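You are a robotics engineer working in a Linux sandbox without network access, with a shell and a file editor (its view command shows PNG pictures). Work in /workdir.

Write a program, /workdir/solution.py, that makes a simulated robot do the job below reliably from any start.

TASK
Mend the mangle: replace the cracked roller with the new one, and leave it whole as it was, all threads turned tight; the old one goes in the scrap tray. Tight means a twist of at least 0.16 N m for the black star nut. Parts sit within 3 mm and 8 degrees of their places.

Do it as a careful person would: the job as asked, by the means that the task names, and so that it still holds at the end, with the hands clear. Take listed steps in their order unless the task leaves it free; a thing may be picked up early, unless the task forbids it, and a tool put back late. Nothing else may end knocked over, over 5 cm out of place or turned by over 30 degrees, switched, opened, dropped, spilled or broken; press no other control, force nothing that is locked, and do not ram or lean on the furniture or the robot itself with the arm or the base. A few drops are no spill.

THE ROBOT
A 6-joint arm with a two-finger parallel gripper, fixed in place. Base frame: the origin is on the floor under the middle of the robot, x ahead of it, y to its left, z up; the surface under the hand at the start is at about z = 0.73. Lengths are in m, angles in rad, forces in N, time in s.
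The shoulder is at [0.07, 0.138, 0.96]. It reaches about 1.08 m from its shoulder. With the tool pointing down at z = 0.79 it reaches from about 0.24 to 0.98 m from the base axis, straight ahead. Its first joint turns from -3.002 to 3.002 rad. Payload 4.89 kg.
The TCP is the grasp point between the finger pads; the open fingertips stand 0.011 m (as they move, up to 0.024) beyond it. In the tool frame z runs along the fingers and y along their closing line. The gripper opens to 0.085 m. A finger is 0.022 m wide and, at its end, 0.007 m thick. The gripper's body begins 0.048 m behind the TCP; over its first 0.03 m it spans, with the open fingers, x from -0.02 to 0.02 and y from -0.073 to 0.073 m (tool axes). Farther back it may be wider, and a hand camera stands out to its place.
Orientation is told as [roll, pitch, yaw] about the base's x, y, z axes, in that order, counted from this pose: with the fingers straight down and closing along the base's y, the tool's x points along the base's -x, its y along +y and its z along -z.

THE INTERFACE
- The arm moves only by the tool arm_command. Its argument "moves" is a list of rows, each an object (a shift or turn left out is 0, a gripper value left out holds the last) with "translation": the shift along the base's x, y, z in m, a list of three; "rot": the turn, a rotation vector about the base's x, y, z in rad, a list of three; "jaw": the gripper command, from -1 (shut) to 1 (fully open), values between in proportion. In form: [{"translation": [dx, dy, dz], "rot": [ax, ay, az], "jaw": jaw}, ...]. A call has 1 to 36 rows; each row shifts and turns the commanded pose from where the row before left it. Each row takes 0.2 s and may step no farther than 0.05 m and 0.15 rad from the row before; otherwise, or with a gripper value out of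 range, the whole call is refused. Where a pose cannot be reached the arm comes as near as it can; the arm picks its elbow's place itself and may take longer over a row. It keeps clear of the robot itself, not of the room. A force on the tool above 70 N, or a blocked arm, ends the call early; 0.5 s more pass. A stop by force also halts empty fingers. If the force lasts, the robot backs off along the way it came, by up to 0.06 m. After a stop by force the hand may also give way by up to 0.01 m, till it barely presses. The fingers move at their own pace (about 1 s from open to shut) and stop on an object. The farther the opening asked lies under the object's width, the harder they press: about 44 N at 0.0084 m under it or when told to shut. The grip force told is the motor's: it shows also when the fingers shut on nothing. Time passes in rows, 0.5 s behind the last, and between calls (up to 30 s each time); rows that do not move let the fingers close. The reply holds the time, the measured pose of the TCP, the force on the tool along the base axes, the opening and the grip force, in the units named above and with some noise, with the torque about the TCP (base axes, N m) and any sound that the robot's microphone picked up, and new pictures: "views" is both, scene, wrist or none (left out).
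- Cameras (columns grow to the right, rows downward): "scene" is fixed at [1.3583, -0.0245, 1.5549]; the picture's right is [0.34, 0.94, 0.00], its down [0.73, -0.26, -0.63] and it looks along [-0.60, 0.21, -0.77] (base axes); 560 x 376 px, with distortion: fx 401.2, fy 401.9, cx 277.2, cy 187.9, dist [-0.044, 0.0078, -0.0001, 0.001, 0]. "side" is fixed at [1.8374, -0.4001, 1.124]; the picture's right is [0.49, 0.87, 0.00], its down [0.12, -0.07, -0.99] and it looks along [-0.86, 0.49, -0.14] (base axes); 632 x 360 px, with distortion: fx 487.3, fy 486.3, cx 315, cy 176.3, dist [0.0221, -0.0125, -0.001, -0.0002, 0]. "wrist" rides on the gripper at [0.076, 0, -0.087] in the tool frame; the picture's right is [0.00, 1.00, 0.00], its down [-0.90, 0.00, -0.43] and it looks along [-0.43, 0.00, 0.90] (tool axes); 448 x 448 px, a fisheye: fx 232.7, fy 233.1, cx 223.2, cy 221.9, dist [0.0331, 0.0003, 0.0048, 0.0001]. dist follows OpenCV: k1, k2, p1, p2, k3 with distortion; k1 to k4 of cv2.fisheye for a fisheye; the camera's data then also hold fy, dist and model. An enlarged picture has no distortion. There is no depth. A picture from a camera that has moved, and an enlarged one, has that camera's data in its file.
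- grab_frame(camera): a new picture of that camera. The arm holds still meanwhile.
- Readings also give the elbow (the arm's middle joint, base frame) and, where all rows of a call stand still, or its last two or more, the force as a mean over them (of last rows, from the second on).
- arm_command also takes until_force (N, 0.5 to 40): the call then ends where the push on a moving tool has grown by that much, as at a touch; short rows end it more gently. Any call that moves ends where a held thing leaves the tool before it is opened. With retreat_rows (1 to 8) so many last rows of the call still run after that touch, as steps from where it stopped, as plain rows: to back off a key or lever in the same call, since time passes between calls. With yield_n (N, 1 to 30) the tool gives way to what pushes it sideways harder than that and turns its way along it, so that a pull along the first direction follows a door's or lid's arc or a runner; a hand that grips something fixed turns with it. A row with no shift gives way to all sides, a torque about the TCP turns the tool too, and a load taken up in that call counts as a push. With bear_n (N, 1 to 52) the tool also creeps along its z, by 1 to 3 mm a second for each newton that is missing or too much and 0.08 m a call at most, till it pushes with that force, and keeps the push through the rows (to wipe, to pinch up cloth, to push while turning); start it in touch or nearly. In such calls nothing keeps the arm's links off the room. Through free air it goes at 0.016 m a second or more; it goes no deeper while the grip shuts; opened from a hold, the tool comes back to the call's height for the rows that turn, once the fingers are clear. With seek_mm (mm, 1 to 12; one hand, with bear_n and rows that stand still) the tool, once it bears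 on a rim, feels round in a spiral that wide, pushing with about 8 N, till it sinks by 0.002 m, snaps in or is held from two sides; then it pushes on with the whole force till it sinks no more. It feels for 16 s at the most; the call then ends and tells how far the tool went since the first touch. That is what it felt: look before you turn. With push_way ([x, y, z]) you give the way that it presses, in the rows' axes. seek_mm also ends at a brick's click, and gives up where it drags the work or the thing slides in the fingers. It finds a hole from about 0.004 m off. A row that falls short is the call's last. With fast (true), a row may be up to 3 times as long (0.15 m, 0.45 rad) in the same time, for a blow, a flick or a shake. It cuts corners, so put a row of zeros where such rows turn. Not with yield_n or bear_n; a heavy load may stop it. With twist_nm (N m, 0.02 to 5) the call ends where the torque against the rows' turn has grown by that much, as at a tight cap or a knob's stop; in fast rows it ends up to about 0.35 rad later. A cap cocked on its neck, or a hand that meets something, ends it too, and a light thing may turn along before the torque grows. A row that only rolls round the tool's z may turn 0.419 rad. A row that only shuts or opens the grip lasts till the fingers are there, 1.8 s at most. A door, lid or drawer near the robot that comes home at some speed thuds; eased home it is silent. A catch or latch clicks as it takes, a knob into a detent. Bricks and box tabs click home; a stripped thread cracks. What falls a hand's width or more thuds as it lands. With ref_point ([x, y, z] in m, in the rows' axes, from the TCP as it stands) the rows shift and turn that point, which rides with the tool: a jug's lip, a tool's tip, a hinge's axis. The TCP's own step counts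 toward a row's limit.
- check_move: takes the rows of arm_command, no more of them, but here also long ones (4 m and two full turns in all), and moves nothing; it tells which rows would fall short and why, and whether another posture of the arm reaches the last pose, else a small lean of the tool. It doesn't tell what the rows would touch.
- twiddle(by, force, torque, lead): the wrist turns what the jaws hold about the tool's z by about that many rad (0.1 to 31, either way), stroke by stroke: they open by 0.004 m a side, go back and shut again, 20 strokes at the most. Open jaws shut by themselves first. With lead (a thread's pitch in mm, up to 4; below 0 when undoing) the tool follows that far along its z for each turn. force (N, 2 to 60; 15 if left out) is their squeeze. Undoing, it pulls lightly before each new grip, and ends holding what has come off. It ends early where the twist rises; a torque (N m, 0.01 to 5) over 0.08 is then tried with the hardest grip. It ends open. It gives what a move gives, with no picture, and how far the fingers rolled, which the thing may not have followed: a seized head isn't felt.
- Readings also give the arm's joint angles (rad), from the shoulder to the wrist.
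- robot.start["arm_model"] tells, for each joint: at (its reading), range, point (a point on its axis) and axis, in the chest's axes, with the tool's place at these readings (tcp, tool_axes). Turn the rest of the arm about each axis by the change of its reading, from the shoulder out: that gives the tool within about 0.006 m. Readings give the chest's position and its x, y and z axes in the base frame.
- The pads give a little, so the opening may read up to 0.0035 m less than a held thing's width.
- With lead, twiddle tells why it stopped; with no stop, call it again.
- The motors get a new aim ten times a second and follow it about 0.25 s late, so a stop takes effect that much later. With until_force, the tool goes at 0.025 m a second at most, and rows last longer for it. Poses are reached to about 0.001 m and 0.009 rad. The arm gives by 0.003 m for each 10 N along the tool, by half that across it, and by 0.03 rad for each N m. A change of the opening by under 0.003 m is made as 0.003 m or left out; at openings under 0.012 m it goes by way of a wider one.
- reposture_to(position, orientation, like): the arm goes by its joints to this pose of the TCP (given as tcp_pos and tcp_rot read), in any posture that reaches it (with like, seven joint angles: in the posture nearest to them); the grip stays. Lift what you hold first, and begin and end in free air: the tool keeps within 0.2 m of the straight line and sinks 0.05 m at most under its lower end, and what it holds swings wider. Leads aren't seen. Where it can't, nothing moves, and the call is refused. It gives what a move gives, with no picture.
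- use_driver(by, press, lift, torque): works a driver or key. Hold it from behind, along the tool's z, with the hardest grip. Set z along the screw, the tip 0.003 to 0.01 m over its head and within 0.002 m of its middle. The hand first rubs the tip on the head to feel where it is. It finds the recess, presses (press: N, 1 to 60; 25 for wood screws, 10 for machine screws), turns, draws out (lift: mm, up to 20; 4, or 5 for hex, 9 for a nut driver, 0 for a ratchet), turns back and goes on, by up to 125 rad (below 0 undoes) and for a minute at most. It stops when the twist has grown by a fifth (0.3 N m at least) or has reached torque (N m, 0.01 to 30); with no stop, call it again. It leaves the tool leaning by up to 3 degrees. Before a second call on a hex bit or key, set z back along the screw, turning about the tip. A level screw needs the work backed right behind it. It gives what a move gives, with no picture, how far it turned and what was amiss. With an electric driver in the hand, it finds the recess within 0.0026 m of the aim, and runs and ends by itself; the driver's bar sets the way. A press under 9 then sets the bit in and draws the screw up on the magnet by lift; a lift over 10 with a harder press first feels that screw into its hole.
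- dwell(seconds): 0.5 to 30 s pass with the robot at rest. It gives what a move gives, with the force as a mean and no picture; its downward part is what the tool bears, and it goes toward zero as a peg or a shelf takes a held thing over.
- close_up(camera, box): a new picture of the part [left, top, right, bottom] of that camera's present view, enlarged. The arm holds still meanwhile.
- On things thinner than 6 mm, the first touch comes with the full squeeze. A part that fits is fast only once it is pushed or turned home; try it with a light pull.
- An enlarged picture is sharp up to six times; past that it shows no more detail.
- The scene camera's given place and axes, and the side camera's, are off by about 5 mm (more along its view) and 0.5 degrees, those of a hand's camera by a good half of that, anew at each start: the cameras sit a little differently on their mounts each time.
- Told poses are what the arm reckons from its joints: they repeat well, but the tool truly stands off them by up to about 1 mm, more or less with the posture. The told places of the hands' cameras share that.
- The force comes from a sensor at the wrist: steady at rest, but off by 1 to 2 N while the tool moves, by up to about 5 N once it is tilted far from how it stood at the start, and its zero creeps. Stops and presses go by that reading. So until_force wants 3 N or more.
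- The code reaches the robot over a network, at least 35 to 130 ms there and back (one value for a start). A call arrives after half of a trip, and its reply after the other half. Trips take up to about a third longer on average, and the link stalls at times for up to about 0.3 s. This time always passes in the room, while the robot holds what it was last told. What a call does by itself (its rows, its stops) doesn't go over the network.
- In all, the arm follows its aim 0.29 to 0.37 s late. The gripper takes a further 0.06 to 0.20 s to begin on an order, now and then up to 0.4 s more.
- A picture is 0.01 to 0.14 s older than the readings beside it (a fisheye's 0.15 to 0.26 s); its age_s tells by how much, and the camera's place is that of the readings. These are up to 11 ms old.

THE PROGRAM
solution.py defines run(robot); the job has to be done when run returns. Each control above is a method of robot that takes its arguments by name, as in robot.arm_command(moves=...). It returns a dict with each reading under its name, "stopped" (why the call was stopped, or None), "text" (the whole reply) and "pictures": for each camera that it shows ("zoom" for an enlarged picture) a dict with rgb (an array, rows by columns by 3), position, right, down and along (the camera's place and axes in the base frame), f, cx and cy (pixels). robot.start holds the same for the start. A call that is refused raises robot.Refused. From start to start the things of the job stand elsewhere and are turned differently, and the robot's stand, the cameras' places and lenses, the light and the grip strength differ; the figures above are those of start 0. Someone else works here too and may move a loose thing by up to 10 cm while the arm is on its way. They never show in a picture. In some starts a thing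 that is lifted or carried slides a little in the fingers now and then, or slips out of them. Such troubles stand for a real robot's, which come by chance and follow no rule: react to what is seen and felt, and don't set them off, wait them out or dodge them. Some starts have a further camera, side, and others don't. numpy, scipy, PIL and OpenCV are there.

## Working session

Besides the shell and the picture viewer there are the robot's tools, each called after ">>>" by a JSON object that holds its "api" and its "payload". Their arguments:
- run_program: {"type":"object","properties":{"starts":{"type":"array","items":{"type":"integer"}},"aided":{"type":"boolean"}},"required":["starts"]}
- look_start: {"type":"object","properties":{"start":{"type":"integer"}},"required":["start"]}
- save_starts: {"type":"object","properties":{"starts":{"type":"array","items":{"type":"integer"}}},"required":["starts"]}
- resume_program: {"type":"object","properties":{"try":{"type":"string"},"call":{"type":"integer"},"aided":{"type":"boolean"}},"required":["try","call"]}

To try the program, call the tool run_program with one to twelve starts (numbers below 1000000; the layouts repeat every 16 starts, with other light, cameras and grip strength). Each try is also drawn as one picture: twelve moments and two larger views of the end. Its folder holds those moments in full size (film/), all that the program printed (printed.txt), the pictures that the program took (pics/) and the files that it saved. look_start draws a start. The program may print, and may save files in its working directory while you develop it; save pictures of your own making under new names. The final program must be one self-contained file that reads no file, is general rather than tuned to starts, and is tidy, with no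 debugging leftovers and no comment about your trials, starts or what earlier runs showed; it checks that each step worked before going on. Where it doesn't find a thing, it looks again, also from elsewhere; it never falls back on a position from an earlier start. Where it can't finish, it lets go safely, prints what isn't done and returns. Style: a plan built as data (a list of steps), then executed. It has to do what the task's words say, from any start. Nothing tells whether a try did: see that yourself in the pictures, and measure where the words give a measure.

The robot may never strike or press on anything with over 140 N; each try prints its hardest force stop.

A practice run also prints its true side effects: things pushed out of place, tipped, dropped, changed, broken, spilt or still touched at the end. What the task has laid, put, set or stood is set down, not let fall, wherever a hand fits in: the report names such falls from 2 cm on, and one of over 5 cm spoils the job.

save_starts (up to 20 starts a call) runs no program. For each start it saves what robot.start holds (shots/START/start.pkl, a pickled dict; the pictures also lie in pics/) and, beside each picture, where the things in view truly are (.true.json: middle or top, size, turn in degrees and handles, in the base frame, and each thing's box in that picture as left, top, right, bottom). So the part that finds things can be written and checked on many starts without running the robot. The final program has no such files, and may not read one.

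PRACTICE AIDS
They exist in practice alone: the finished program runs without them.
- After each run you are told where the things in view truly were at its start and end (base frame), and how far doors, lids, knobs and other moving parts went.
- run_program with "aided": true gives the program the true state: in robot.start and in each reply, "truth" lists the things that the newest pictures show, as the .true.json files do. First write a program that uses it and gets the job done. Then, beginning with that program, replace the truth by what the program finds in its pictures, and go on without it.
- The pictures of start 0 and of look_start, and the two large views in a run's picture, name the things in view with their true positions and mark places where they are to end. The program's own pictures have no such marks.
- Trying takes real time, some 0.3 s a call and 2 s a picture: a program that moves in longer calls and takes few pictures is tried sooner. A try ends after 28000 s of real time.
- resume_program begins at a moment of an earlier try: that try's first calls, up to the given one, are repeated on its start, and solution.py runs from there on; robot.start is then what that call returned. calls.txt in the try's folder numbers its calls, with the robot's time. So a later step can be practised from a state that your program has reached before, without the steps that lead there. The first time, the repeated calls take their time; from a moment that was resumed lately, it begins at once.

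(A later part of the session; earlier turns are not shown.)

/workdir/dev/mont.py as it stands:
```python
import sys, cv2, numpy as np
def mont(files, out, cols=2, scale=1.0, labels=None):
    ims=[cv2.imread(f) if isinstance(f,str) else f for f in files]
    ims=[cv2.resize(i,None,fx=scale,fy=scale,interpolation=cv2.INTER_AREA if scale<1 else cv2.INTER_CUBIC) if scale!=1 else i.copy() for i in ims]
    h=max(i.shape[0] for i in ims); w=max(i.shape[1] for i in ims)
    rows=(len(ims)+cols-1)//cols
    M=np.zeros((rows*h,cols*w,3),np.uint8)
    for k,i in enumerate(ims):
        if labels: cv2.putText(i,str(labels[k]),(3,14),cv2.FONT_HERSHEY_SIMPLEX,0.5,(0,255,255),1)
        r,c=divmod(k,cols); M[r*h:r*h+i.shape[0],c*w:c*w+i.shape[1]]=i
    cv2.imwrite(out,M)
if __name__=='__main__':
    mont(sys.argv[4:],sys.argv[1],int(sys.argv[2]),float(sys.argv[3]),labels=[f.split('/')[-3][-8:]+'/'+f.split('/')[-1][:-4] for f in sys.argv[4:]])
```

View /workdir/dev/m.png

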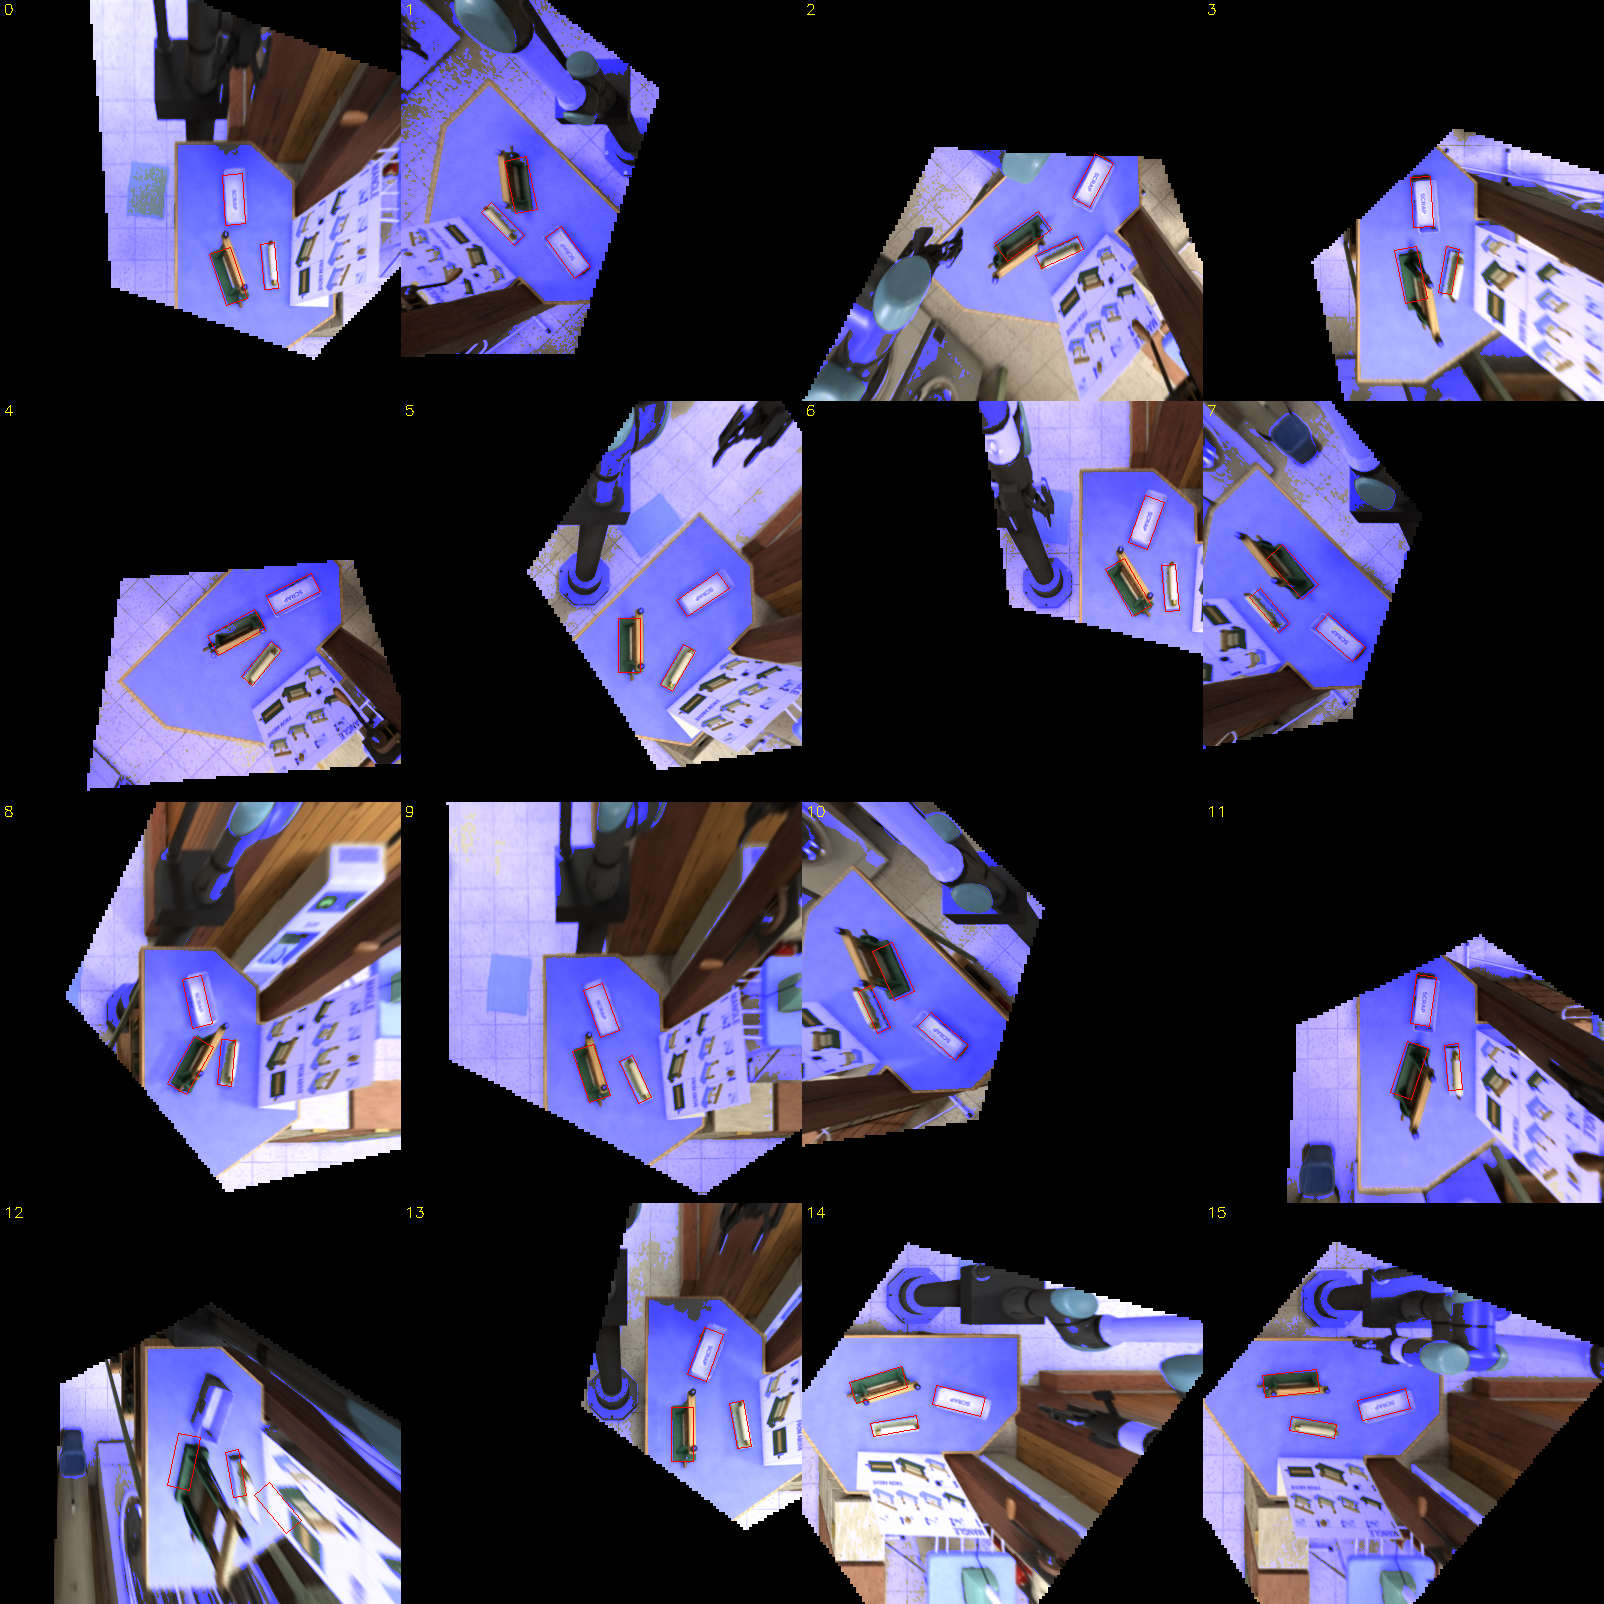

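```bash
cd /workdir; ls -la dev runs
```

```text
dev:
total 8364
drwxr-xr-x 2 agent agent    4096 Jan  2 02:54 .
drwxr-xr-x 7 agent agent    4096 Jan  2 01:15 ..
-rw-r--r-- 1 agent agent     778 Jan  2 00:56 e1.py
-rw-r--r-- 1 agent agent    1060 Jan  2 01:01 e2.py
-rw-r--r-- 1 agent agent    3576 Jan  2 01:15 e3.py
-rw-r--r-- 1 agent agent    1896 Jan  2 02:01 e4.py
-rw-r--r-- 1 agent agent    3092 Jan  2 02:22 e5.py
-rw-r--r-- 1 agent agent    1243 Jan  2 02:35 e6.py
-rw-r--r-- 1 agent agent     228 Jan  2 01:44 g1.py
-rw-r--r-- 1 agent agent    3145 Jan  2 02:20 g2.py
-rw-r--r-- 1 agent agent    2519 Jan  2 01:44 geo.py
-rw-r--r-- 1 agent agent    1574 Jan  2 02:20 geofit.pkl
-rw-r--r-- 1 agent agent    2712 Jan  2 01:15 lib0.py
-rw-r--r-- 1 agent agent 1954613 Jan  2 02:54 m.png
-rw-r--r-- 1 agent agent 2512769 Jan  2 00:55 m2.png
-rw-r--r-- 1 agent agent 3985095 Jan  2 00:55 m3.png
-rwxr-xr-x 1 agent agent      63 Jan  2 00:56 mk.sh
-rw-r--r-- 1 agent agent     839 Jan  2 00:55 mont.py
-rw-r--r-- 1 agent agent   10226 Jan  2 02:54 p1_model.py
-rw-r--r-- 1 agent agent   12149 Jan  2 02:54 p2_vision.py
-rw-r--r-- 1 agent agent     265 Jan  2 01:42 snaps.py
-rw-r--r-- 1 agent agent    1801 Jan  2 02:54 t1.py
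-rw-r--r-- 1 agent agent    9435 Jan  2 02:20 vis.py

runs:
total 36
drwxr-xr-x 9 agent agent 4096 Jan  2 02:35 .
drwxr-xr-x 7 agent agent 4096 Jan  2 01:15 ..
drwxr-xr-x 4 agent agent 4096 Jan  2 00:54 002_start0
drwxr-xr-x 4 agent agent 4096 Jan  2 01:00 003_start5
drwxr-xr-x 4 agent agent 4096 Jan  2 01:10 004_start5
drwxr-xr-x 4 agent agent 4096 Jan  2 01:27 005_start5
drwxr-xr-x 4 agent agent 4096 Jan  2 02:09 006_start5
drwxr-xr-x 4 agent agent 4096 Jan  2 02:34 007_start5
drwxr-xr-x 4 agent agent 4096 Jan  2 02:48 008_start5
```

```bash
cd /workdir/dev; cat p1_model.py
```

```text
"""Mends the mangle: takes it apart, scraps the cracked roller, fits the new one and closes it up again.

Things are found by matching their shapes to the pictures. The job itself is the list PLAN at the end.
Lengths are in m, angles in rad. The hand's frame has z up, y along the closing line and the camera at -x.
"""
import cv2
import numpy as np
from scipy import ndimage
from scipy.spatial import ConvexHull
from scipy.spatial.transform import Rotation

X, Y, Z = np.eye(3)
TABLE = 0.73


# ---------------------------------------------------------------- geometry

def turn(vector):
    return Rotation.from_rotvec(vector).as_matrix()


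def rotvec(matrix):
    return Rotation.from_matrix(matrix).as_rotvec()


def norm(v):
    return np.linalg.norm(v, axis=-1)


def unit(v):
    return v / np.maximum(norm(v), 1e-12)[..., None]


def wrap(angle, period=2 * np.pi):
    return (angle + period / 2) % period - period / 2


def ramp(value, low, high):
    return np.clip((value - low) / (high - low), 0, 1)


def swing(a, b):
    """The shortest turn, as a rotation vector, from direction a to direction b."""
    axis = np.cross(a, b)
    return unit(axis) * np.arctan2(norm(axis), a @ b)


class Pose:
    """A place p with axes R."""

    def __init__(self, p=(0, 0, 0), R=None):
        self.p = np.array(p, float)
        self.R = np.eye(3) if R is None else np.array(R, float)

    @staticmethod
    def flat(p, yaw):
        return Pose(p, turn(yaw * Z))

    @property
    def lean(self):
        return swing(Z, self.R[:, 2])

    @property
    def yaw(self):
        level = turn(-self.lean) @ self.R
        return np.arctan2(level[1, 0], level[0, 0])

    def __call__(self, points):
        return np.asarray(points) @ self.R.T + self.p

    def __mul__(self, other):
        return Pose(self(other.p), self.R @ other.R)

    def __add__(self, shift):
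        return Pose(self.p + shift, self.R)

    def inv(self):
        return Pose(-self.R.T @ self.p, self.R.T)

    def nudged(self, change):
        """Shifted by change[:3] and turned by change[3:], both in its own axes."""
        return self * Pose(change[:3], turn(change[3:]))

    def at_height(self, z):
        return Pose([self.p[0], self.p[1], z], self.R)


def circle(centre, axis, radius, n=24):
    axis = unit(np.array(axis, float))
    u = unit(np.cross(Y if abs(axis[1]) < 0.9 else X, axis))
    angles = np.arange(n)[:, None] * 2 * np.pi / n
    return np.array(centre) + np.reshape(radius, (-1, 1)) * (np.cos(angles) * u + np.sin(angles) * np.cross(axis, u))


class Shape:
    """A rigid thing made of coloured convex pieces: what it hides and which edges it shows."""

    def __init__(self, spacing=0.002):
        self.spacing = spacing
        self.pieces, self.rods = [], []
        self.corners, self.points, self.tangents = np.zeros((3, 0, 3))

    def spread(self, a, b):
        n = max(1, round(norm(b - a) / self.spacing))
        return a + (np.arange(n)[:, None] + 0.5) / n * (b - a)

    def line(self, a, b):
        points = self.spread(a, b)
        self.points = np.vstack([self.points, points])
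        self.tangents = np.vstack([self.tangents, np.tile(unit(b - a), (len(points), 1))])

    def loop(self, corners):
        for a, b in zip(corners, np.roll(corners, -1, 0)):
            self.line(a, b)
        return self

    def piece(self, corners, colour=None):
        self.pieces.append((np.unique(ConvexHull(corners).equations.round(6), axis=0), colour))
        self.corners = np.vstack([self.corners, corners])
        return self

    def prism(self, outline, lift, colour=None, edges=True):
        outline = np.array(outline, float)
        if edges:
            self.loop(outline).loop(outline + lift)
            for corner in outline:
                self.line(corner, corner + lift)
        return self.piece(np.vstack([outline, outline + lift]), colour)

    def box(self, xs, ys, zs, colour=None, edges=True):
        foot = [(xs[i], ys[j], zs[0]) for i, j in ((0, 0), (1, 0), (1, 1), (0, 1))]
        return self.prism(foot, (zs[1] - zs[0]) * Z, colour, edges)

    def rod(self, a, b, radius, colour=None, rims=(0, 1), edges=True):
        ends = np.array([a, b], float)
        circles = [circle(end, ends[1] - ends[0], radius) for end in ends]
        if edges:
            self.rods.append((*ends, radius))
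            for k in rims:
                self.loop(circles[k])
        return self.piece(np.vstack(circles), colour)

    def joined(self, others):
        """One shape of this one and of (shape, pose) pairs."""
        whole = Shape(self.spacing)
        for shape, pose in [(self, Pose())] + list(others):
            whole.corners = np.vstack([whole.corners, pose(shape.corners)])
            whole.points = np.vstack([whole.points, pose(shape.points)])
            whole.tangents = np.vstack([whole.tangents, shape.tangents @ pose.R.T])
            whole.rods += [(pose(a), pose(b), radius) for a, b, radius in shape.rods]
            for planes, colour in shape.pieces:
                normals = planes[:, :3] @ pose.R.T
                whole.pieces.append((np.c_[normals, planes[:, 3] - normals @ pose.p], colour))
        return whole

    def edges(self, eye):
        """Edge points and their directions, with the outlines of the round pieces as seen from eye."""
        points, tangents = [self.points], [self.tangents]
        for a, b, radius in self.rods:
            axis, spine = unit(b - a), self.spread(a, b)
            out = (eye - a) - ((eye - a) @ axis) * axis
            cos = radius / max(norm(out), radius)
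            for side in (-1, 1):
                points.append(spine + radius * (cos * unit(out) + side * np.sqrt(1 - cos ** 2) * np.cross(axis, unit(out))))
                tangents.append(np.tile(axis, (len(spine), 1)))
        return np.vstack(points), np.vstack(tangents)

    def hits(self, eye, points, slack=0.0):
        """For each piece, at which share of the way from eye to each point it is met (inf: not at all)."""
        shares = []
        for planes, _ in self.pieces:
            rate = (points - eye) @ planes[:, :3].T
            rate[np.abs(rate) < 1e-12] = 1e-12
            crossing = -(planes[:, :3] @ eye + planes[:, 3] + slack) / rate
            enter = np.maximum(np.where(rate < 0, crossing, 0).max(1), 0)
            leave = np.minimum(np.where(rate > 0, crossing, 1).min(1), 1)
            shares.append(np.where(enter < leave, enter, np.inf))
        return np.array(shares)

    def hides(self, eye, points):
        return np.isfinite(self.hits(eye, points, 0.0003)).any(0)


def both(value):
    return -value, value


# ---------------------------------------------------------------- the mangle's parts and the hand

STUD_X, STUD_TOP, CHEEK_X = 0.12, 0.1296, 0.095
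PITCH = 0.00125
FREE_RUN = 0.008  # a nut rests on the start of its thread this far above its seat


def frame_shape():
    """The frame; its origin is on the table under the bar's middle, and x points to the hand crank."""
    shape = Shape(0.003).box(both(0.1341), both(0.0541), (0, 0.0123), 'green')
    cheek = ((0.0107, 0.0123), (0.0428, 0.0123), (0.0225, 0.08), (0.0145, 0.08), (0.0107, 0.0747))
    for end in (-1, 1):
        for side in (-1, 1):
            shape.prism([(end * 0.0882, side * y, z) for y, z in cheek], end * 0.0138 * X, 'green')
        shape.box(sorted((end * 0.088, end * 0.128)), both(0.011), (0.0123, 0.047), 'green', edges=False)
        shape.rod((end * STUD_X, 0, 0.05), (end * STUD_X, 0, STUD_TOP - 0.001), 0.0039, rims=())
        shape.loop(circle((end * STUD_X, 0, STUD_TOP), Z, 0.003))
    shape.rod((-0.08, 0, 0.0294), (0.08, 0, 0.0294), 0.015, 'cream')
    shape.rod((0.138, 0, 0.03), (0.148, 0, 0.03), 0.028, 'green', edges=False)
    return shape


def bar_shape():
    shape = Shape().box(both(0.1351), both(0.014), both(0.006), 'wood')
    for end in (-1, 1):
        shape.loop(circle((end * STUD_X, 0, 0.006), Z, 0.0045))
    return shape


def nut_shape():
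    radii = 0.01386 + 0.00113 * np.cos(np.arange(48) * np.pi / 4)
    shape = Shape().rod(-0.008 * Z, 0.008 * Z, 0.0128, 'black', edges=False)
    for face in (-0.008 * Z, 0.008 * Z):
        shape.loop(circle(face, Z, radii, 48)).loop(circle(face, Z, radii[::2] * 0.328))
    return shape


def block_shape():
    shape = Shape(0.001).box(both(0.0077), both(0.01), (-0.013, 0.0126), 'wood')
    for end in (-1, 1):
        shape.box(sorted((end * 0.0077, end * 0.0116)), both(0.016), (-0.0062, 0.0126), 'wood')
    return shape


def roller_shape(colour):
    shape = Shape().rod(-0.0799 * X, 0.0799 * X, 0.0148, colour)
    for end in (-X, X):
        shape.rod(0.0799 * end, 0.0868 * end, 0.0123, rims=(1,)).rod(0.0868 * end, 0.1036 * end, 0.0091, 'wood', rims=(1,))
    return shape


def tray_shape():
    shape = Shape(0.004).box(both(0.12), both(0.045), (0, 0.004), 'pale', edges=False)
    arc = np.radians([0, 30, 60, 90])
    for radius in (0.0115, 0.015):
        shape.loop(np.array([(sx * 0.11 + radius * np.cos(a), sy * 0.035 + radius * np.sin(a), 0.03)
                             for k, (sx, sy) in enumerate(((1, 1), (-1, 1), (-1, -1), (1, -1))) for a in arc + k * np.pi / 2]))
    shape.corners = np.vstack([shape.corners, shape.points])
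    return shape


def fingertip(width):
    """How far the fingertips stand below the TCP at this opening."""
    return np.interp(width, [0.0, 0.03, 0.05, 0.07, 0.085], [0.024, 0.023, 0.021, 0.0163, 0.011])


def hand_shape(width):
    tip, half = -fingertip(width), width / 2
    shape = Shape().box(both(0.03), both(0.045), (0.054, 0.16), edges=False)
    link = [(half + 0.002, tip + 0.034), (half + 0.034, tip + 0.034), (0.075, 0.07), (0.06, 0.1), (0.004, 0.1), (0.004, 0.07)]
    for side in (-1, 1):
        shape.box(both(0.0125), sorted((side * (half - 0.0003), side * (half + 0.011))), (tip - 0.0015, tip + 0.04), edges=False)
        shape.prism([(-0.021, side * y, z) for y, z in link], 0.042 * X, edges=False)
    return shape


FRAME, BAR, NUT, BLOCK, TRAY = frame_shape(), bar_shape(), nut_shape(), block_shape(), tray_shape()
OLD_ROLLER, NEW_ROLLER = roller_shape('wood'), roller_shape('cream')
CRADLE = Shape(0.003).box(both(0.115), both(0.035), (0, 0.007), 'sage')
```

```bash
cd /workdir/dev; cat p2_vision.py; cat t1.py
```

```text
# ---------------------------------------------------------------- pictures

class View:
    """One picture with its camera. fix corrects the camera's told place; blockers are (shape, pose) pairs in the way."""

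    def __init__(self, picture, fix=np.zeros(6), blockers=()):
        self.rgb = cv2.GaussianBlur(np.asarray(picture['rgb'], np.float32), (0, 0), 0.8)
        axes = np.array([picture['right'], picture['down'], picture['along']]).T
        self.told = Pose(picture['position'], Rotation.from_matrix(axes).as_matrix())
        self.camera = self.told.nudged(fix)
        self.focal = np.array([picture['f'], picture.get('fy', picture['f'])])
        self.centre = np.array([picture['cx'], picture['cy']])
        self.dist = picture.get('dist')
        self.fisheye = picture.get('model') == 'fisheye'
        self.blockers = list(blockers)
        self.grey = np.array([100.0, 102.0, 104.0])

    def project(self, points, camera=None):
        v = (camera or self.camera).inv()(points)
        if self.fisheye:
            out = np.maximum(np.hypot(v[..., 0], v[..., 1]), 1e-9)
            angle = np.minimum(np.arctan2(out, v[..., 2]), 1.5)
            xy = v[..., :2] * (angle * np.polyval([*self.dist[::-1], 1], angle ** 2) / out)[..., None]
        else:
            xy = np.clip(v[..., :2] / np.maximum(v[..., 2:], 1e-3), -1.5, 1.5)
            if self.dist is not None:
                k1, k2, p1, p2, k3 = self.dist
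                x, y = xy[..., 0], xy[..., 1]
                s = x * x + y * y
                gain = np.polyval([k3, k2, k1, 1], s)
                xy = np.stack([x * gain + 2 * p1 * x * y + p2 * (s + 2 * x * x),
                               y * gain + p1 * (s + 2 * y * y) + 2 * p2 * x * y], -1)
        return xy * self.focal + self.centre

    def sees(self, points, others=()):
        uv = self.project(points)
        size = np.array(self.rgb.shape[1::-1])
        seen = ((uv >= 2) & (uv <= size - 3)).all(-1)
        if self.fisheye:
            seen &= norm(uv - self.centre) < 0.56 * size[0]
        for shape, pose in list(others) + self.blockers:
            if seen.any():
                seen[seen] = ~shape.hides(pose.inv()(self.camera.p), pose.inv()(points[seen]))
        return seen

    def sample(self, uv):
        uv = np.asarray(uv, np.float32).reshape(len(uv), -1, 2)
        return cv2.remap(self.rgb, uv[..., 0], uv[..., 1], cv2.INTER_LINEAR, borderMode=cv2.BORDER_REPLICATE)

    def balance(self, table_points):
        """Takes the bare table's colour as the measure for all colours in this picture."""
        seen = table_points[self.sees(table_points)]
        if len(seen) >= 10:
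            self.grey = np.median(self.sample(self.project(seen))[:, 0], axis=0)

    def likeness(self, rgb, colour):
        """How well pixels suit a named colour, from 0 to 1."""
        red, green, blue = np.moveaxis(np.log((rgb + 8) / (self.grey + 8)), -1, 0).astype(np.float32)
        warm, verdant, light = red - blue, green - (red + blue) / 2, (red + green + blue) / 3
        neutral = ramp(np.hypot(warm / 1.8, verdant), 0.13, 0.07)
        if colour == 'green':
            return ramp(verdant, 0.08, 0.2) * ramp(green - red, 0.08, 0.2)
        if colour == 'wood':
            return ramp(warm, 0.35, 0.55) * ramp(green - red, 0.0, -0.1)
        if colour == 'cream':
            return ramp(light, 0.1, 0.4) * ramp(warm, 0.0, 0.12) * ramp(warm, 0.65, 0.5)
        if colour == 'sage':
            return ramp(verdant, 0.04, 0.09) * ramp(light, -0.3, 0.0)
        if colour == 'black':
            return ramp(light, 0.15, -0.5) * ramp(np.hypot(warm / 1.8, verdant), 0.3, 0.15)
        if colour == 'pale':
            return ramp(light, -0.2, 0.3) * ramp(np.hypot(warm / 1.8, verdant), 0.25, 0.15)
        return neutral * ramp(light, -0.9, -0.6) * ramp(light, 0.65, 0.45)

    def top_view(self, grid, z):
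        """The picture laid out on a level grid at height z, and where on it there is something to see."""
        points = np.dstack([grid, np.full(grid.shape[:2], z)])
        coarse = points[::3, ::3]
        seen = self.sees(coarse.reshape(-1, 3)).reshape(coarse.shape[:2])
        seen = ndimage.binary_erosion(seen, border_value=1).repeat(3, 0).repeat(3, 1)[:len(grid), :grid.shape[1]]
        return self.sample(self.project(points)), seen

    def trace(self, shape, pose, reach, others=()):
        """For each visible edge point of the shape: the picture's edge within reach (m) of it, and how clear it is."""
        points, tangents = shape.edges(pose.inv()(self.camera.p))
        world = pose(points)
        uv = self.project(world)
        along = (self.project(world + 1e-4 * tangents @ pose.R.T) - uv) / 1e-4
        scale = self.focal[0] / norm(world - self.camera.p)
        keep = self.sees(world, [(shape, pose)] + list(others)) & (norm(along) > 0.25 * scale)
        if keep.sum() < 8:
            return None
        uv, along, scale = uv[keep], unit(along[keep]), scale[keep]
        across = along[:, ::-1] * [1, -1]
        span = np.maximum(reach * scale, 1.5)
        steps = np.arange(-np.ceil(span.max()) - 1.5, np.ceil(span.max()) + 1.6, 0.5)
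        line = uv[:, None] + steps[:, None] * across[:, None]
        profile = sum(self.sample(line + k * along[:, None]) for k in (-1.2, 0, 1.2)) / 3
        slope = norm(profile[:, 2:] - profile[:, :-2]) / np.sqrt(profile[:, 1:-1].mean(2) / 100 + 0.15)
        before, peak, after = slope[:, :-2], slope[:, 1:-1], slope[:, 2:]
        offset = steps[2:-2] + 0.25 * (after - before) / np.maximum(2 * peak - before - after, 1e-6)
        clear = peak ** 2 / (peak ** 2 + 36)
        merit = np.where((peak >= before) & (peak > after) & (np.abs(offset) <= span[:, None]),
                         clear * np.sqrt(peak) * np.exp(-1.5 * np.minimum(offset / span[:, None], 9) ** 2), 0)
        best = np.arange(len(uv)), merit.argmax(1)
        shift = np.where(merit[best] > 0, offset[best], 0)
        return dict(points=points[keep], across=across, found=uv + shift[:, None] * across, shift=shift,
                    clear=np.where(merit[best] > 0, clear[best], 0), span=span, share=keep.mean())

    def agreement(self, shape, pose, others=()):
        """The share of the shape's visible edges that the picture bears out at this pose."""
        edges = self.trace(shape, pose, 0.001, others)
        if edges is None or edges['share'] < 0.06:
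            return 0.0
        return float(np.mean(edges['clear'] * np.exp(-(edges['shift'] / edges['span']) ** 2)))


ON_TABLE = np.array([0.02, 0.02, 1e-5, 1e-5, 1e-5, 0.2])


def fit(views, shape, pose, slack=ON_TABLE, reach=0.004, others=(), fix=None):
    """Moves a shape, by about slack at most, till its edges lie on those in the views.

    others are (shape, pose) pairs that move with it and may hide it. Given the hand camera's
    correction fix, it refines that as well. Returns the pose and the correction.
    """
    free = 6 if fix is None else 12
    x = np.r_[np.zeros(6), np.zeros(6) if fix is None else fix]
    prior = 1 / np.r_[slack, [0.003] * 3, [0.008] * 3][:free] ** 2
    for span in np.r_[np.geomspace(reach, 0.0008, 6), 0.0008, 0.0008]:
        now = pose.nudged(x[:6])
        rows, misses, weights, scales = [], [], [], []
        for view in views:
            if fix is not None:
                view.camera = view.told.nudged(x[6:])
            edges = view.trace(shape, now, span, [(other, now * place) for other, place in others])
            if edges is None:
                continue

            def miss(y, view=view, edges=edges):
                camera = view.camera if fix is None else view.told.nudged(y[6:])
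                uv = view.project(pose.nudged(y[:6])(edges['points']), camera)
                return ((uv - edges['found']) * edges['across']).sum(1)

            misses.append(miss(x))
            rows.append(np.stack([(miss(x + 1e-6 * e) - misses[-1]) / 1e-6 for e in np.eye(12)[:free]], 1))
            weights.append(edges['clear'])
            scales.append(edges['span'] / 2)
        if not rows:
            break
        J, r, w, scale = np.vstack(rows), *map(np.concatenate, (misses, weights, scales))
        step = np.zeros(free)
        for _ in range(6):
            weighted = J.T * (0.1 * w / (1 + ((r + J @ step) / scale) ** 2) / scale ** 2)
            step = -np.linalg.solve(weighted @ J + np.diag(prior), weighted @ r + prior * x[:free])
        x[:free] += step
    return pose.nudged(x[:6]), x[6:]


def level_grid(centre, radius, cell):
    steps = np.arange(-round(radius / cell), round(radius / cell) + 1) * cell
    return np.dstack(np.meshgrid(centre[0] + steps, centre[1] + steps, indexing='ij'))


def thin(items, count):
    return items[np.unique(np.linspace(0, len(items) - 1, count).astype(int))] if len(items) else items


def stencil(shape, cell):
    """What the shape shows from above: rows of (feature, point, weight), where a feature is 'edge' or a colour."""
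    eye = 50 * Z
    points, tangents = shape.edges(eye)
    shown = thin(np.flatnonzero(~shape.hides(eye, points) & (np.abs(tangents[:, 2]) < 0.3)), 110)
    marks = [('edge', points[k], np.exp(2j * np.arctan2(tangents[k, 0], -tangents[k, 1])) / len(shown)) for k in shown]
    size = np.abs(shape.corners[:, :2]).max()
    grid = level_grid((0, 0), size * 1.1 + 5 * cell + 0.006, max(cell, size / 40))
    floor = np.dstack([grid, np.full(grid.shape[:2], shape.corners[:, 2].min())]).reshape(-1, 3)
    shares = shape.hits(eye, floor - 0.001 * Z)
    covered = np.isfinite(shares).any(0)
    colours = np.array([colour or '' for _, colour in shape.pieces])[shares.argmin(0)]
    painted = np.unique(colours[covered & (colours != '')])
    for colour in painted:
        own = thin(np.flatnonzero(covered & (colours == colour)), 37)
        marks += [(colour, eye + shares[:, k].min() * (floor[k] - eye), 0.6 / len(own) / len(painted)) for k in own]
    gap = ndimage.distance_transform_edt(~covered.reshape(grid.shape[:2])).ravel() * max(cell, size / 40)
    ring = thin(np.flatnonzero((gap > 0.1 * size + cell) & (gap <= 0.1 * size + 4 * cell + 0.004)), 37)
    return marks + [('table', floor[k], 0.4 / len(ring)) for k in ring]


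def search(view, shape, z, centre, radius, cell, yaws, count=4):
    """The likeliest level poses of a shape with its origin at height z, as (score, pose) pairs."""
    marks = stencil(shape, cell)
    rim = int(max(norm(point[:2]) for _, point, _ in marks) / cell) + 2
    grid = level_grid(centre, radius + rim * cell, cell)
    layer = max(2 * cell, 0.003)
    top = max(point[2] for _, point, _ in marks)
    marks = [(feature, round((top - point[2]) / layer), point, weight) for feature, point, weight in marks]
    pictures = {level: view.top_view(grid, z + top - level * layer) for level in {mark[1] for mark in marks}}
    maps = {}
    for feature, level in {mark[:2] for mark in marks}:
        rgb, seen = pictures[level]
        if feature == 'edge':
            slope = (cv2.Sobel(rgb, -1, 0, 1) + 1j * cv2.Sobel(rgb, -1, 1, 0)) / 8
            double = (slope ** 2).sum(2) / (rgb.mean(2) / 100 + 0.15)
            maps[feature, level] = (double / (np.abs(double) + 16) * seen).astype(np.complex64)
        else:
            maps[feature, level] = np.where(seen, view.likeness(rgb, feature), 0.3).astype(np.float32)
    n = len(grid) - 2 * rim
    best, best_yaw = np.full((n, n), -np.inf), np.zeros((n, n))
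    for yaw in yaws:
        score, spin = np.zeros((n, n), np.float32), turn(yaw * Z)
        for feature, level, point, weight in marks:
            i, j = np.round(spin[:2] @ point / cell).astype(int) + rim
            patch = maps[feature, level][i:i + n, j:j + n]
            score += (patch * np.complex64(np.conj(weight * np.exp(2j * yaw)))).real if feature == 'edge' else patch * weight
        best_yaw[score > best] = yaw
        best = np.maximum(best, score)
    peaks = np.argwhere(best == ndimage.maximum_filter(best, 2 * max(3, rim // 3) + 1))
    peaks = sorted(map(tuple, peaks), key=lambda k: -best[k])[:count]
    return [(float(best[i, j]), Pose.flat([*grid[i + rim, j + rim], z], best_yaw[i, j])) for i, j in peaks]
import sys,pickle,json,glob,time; sys.path.insert(0,'dev')
exec(open('dev/p1_model.py').read()); exec(open('dev/p2_vision.py').read())
from mont import mont
np.set_printoptions(precision=3,suppress=True,linewidth=160)
WHOLE=FRAME.joined([(BAR,Pose([0,0,.102])),(OLD_ROLLER,Pose([0,0,.06]))]+[(NUT,Pose([e*.12,0,.116])) for e in (-1,1)])
SPARE=CRADLE.joined([(NEW_ROLLER,Pose([0,0,.027]))])
ims=[]
for s in map(int,sys.argv[1:]):
    st=pickle.load(open(f'shots/{s}/start.pkl','rb')); T={}
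    for f in glob.glob(f'shots/{s}/pics/*.true.json'):
        for t in json.load(open(f))['things']:
            if 'centre' in t: T[t['name']]=t
    v=View(st['pictures']['scene']); t0=time.time()
    c=search(v,WHOLE,TABLE,(0.3,0),1.0,0.008,np.radians(np.arange(0,180,6)))
    m=c[0][1]; ring=circle(m.p,Z,0.2,60); v.balance(ring)
    r=search(v,SPARE,TABLE,m.p,0.45,0.005,np.radians(np.arange(0,180,5)))
    y=search(v,TRAY,TABLE,m.p,0.65,0.005,np.radians(np.arange(0,180,4)))
    def e(c,n): return '%s e=%s sc %.2f/%.2f'%(n[:5],(np.round(norm(c[0][1].p[:2]-T[n]['centre'][:2])*1000),round(np.degrees(wrap(c[0][1].yaw-np.radians(T[n]['yaw']),np.pi)))) if n in T else c[0][1].p[:2],c[0][0],c[1][0])
    print(s,e(c,'wooden spring bar'),'|',e(r,'new roller'),'|',e(y,'scrap tray'),v.grey,'%.1fs'%(time.time()-t0))
    g=level_grid((0.55,0),1.0,0.005); im,seen=v.top_view(g,TABLE); lk=v.likeness(im,'table')*seen
    im=(im*seen[...,None]).astype(np.uint8)[:,:,::-1].copy(); im[...,0]=np.where(lk>.5,255,im[...,0])
    for (sc,p),(a,b) in ((c[0],(.135,.055)),(r[0],(.115,.035)),(y[0],(.125,.05))):
        q=p(np.array([[a,b,0],[-a,b,0],[-a,-b,0],[a,-b,0]]))[:,:2]; cv2.polylines(im,[((q-g[0,0])/0.005)[:,::-1].astype(np.int32)],True,(0,0,255))
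    ims.append(im)
mont(ims,'dev/m.png',4,1,labels=sys.argv[1:])
```

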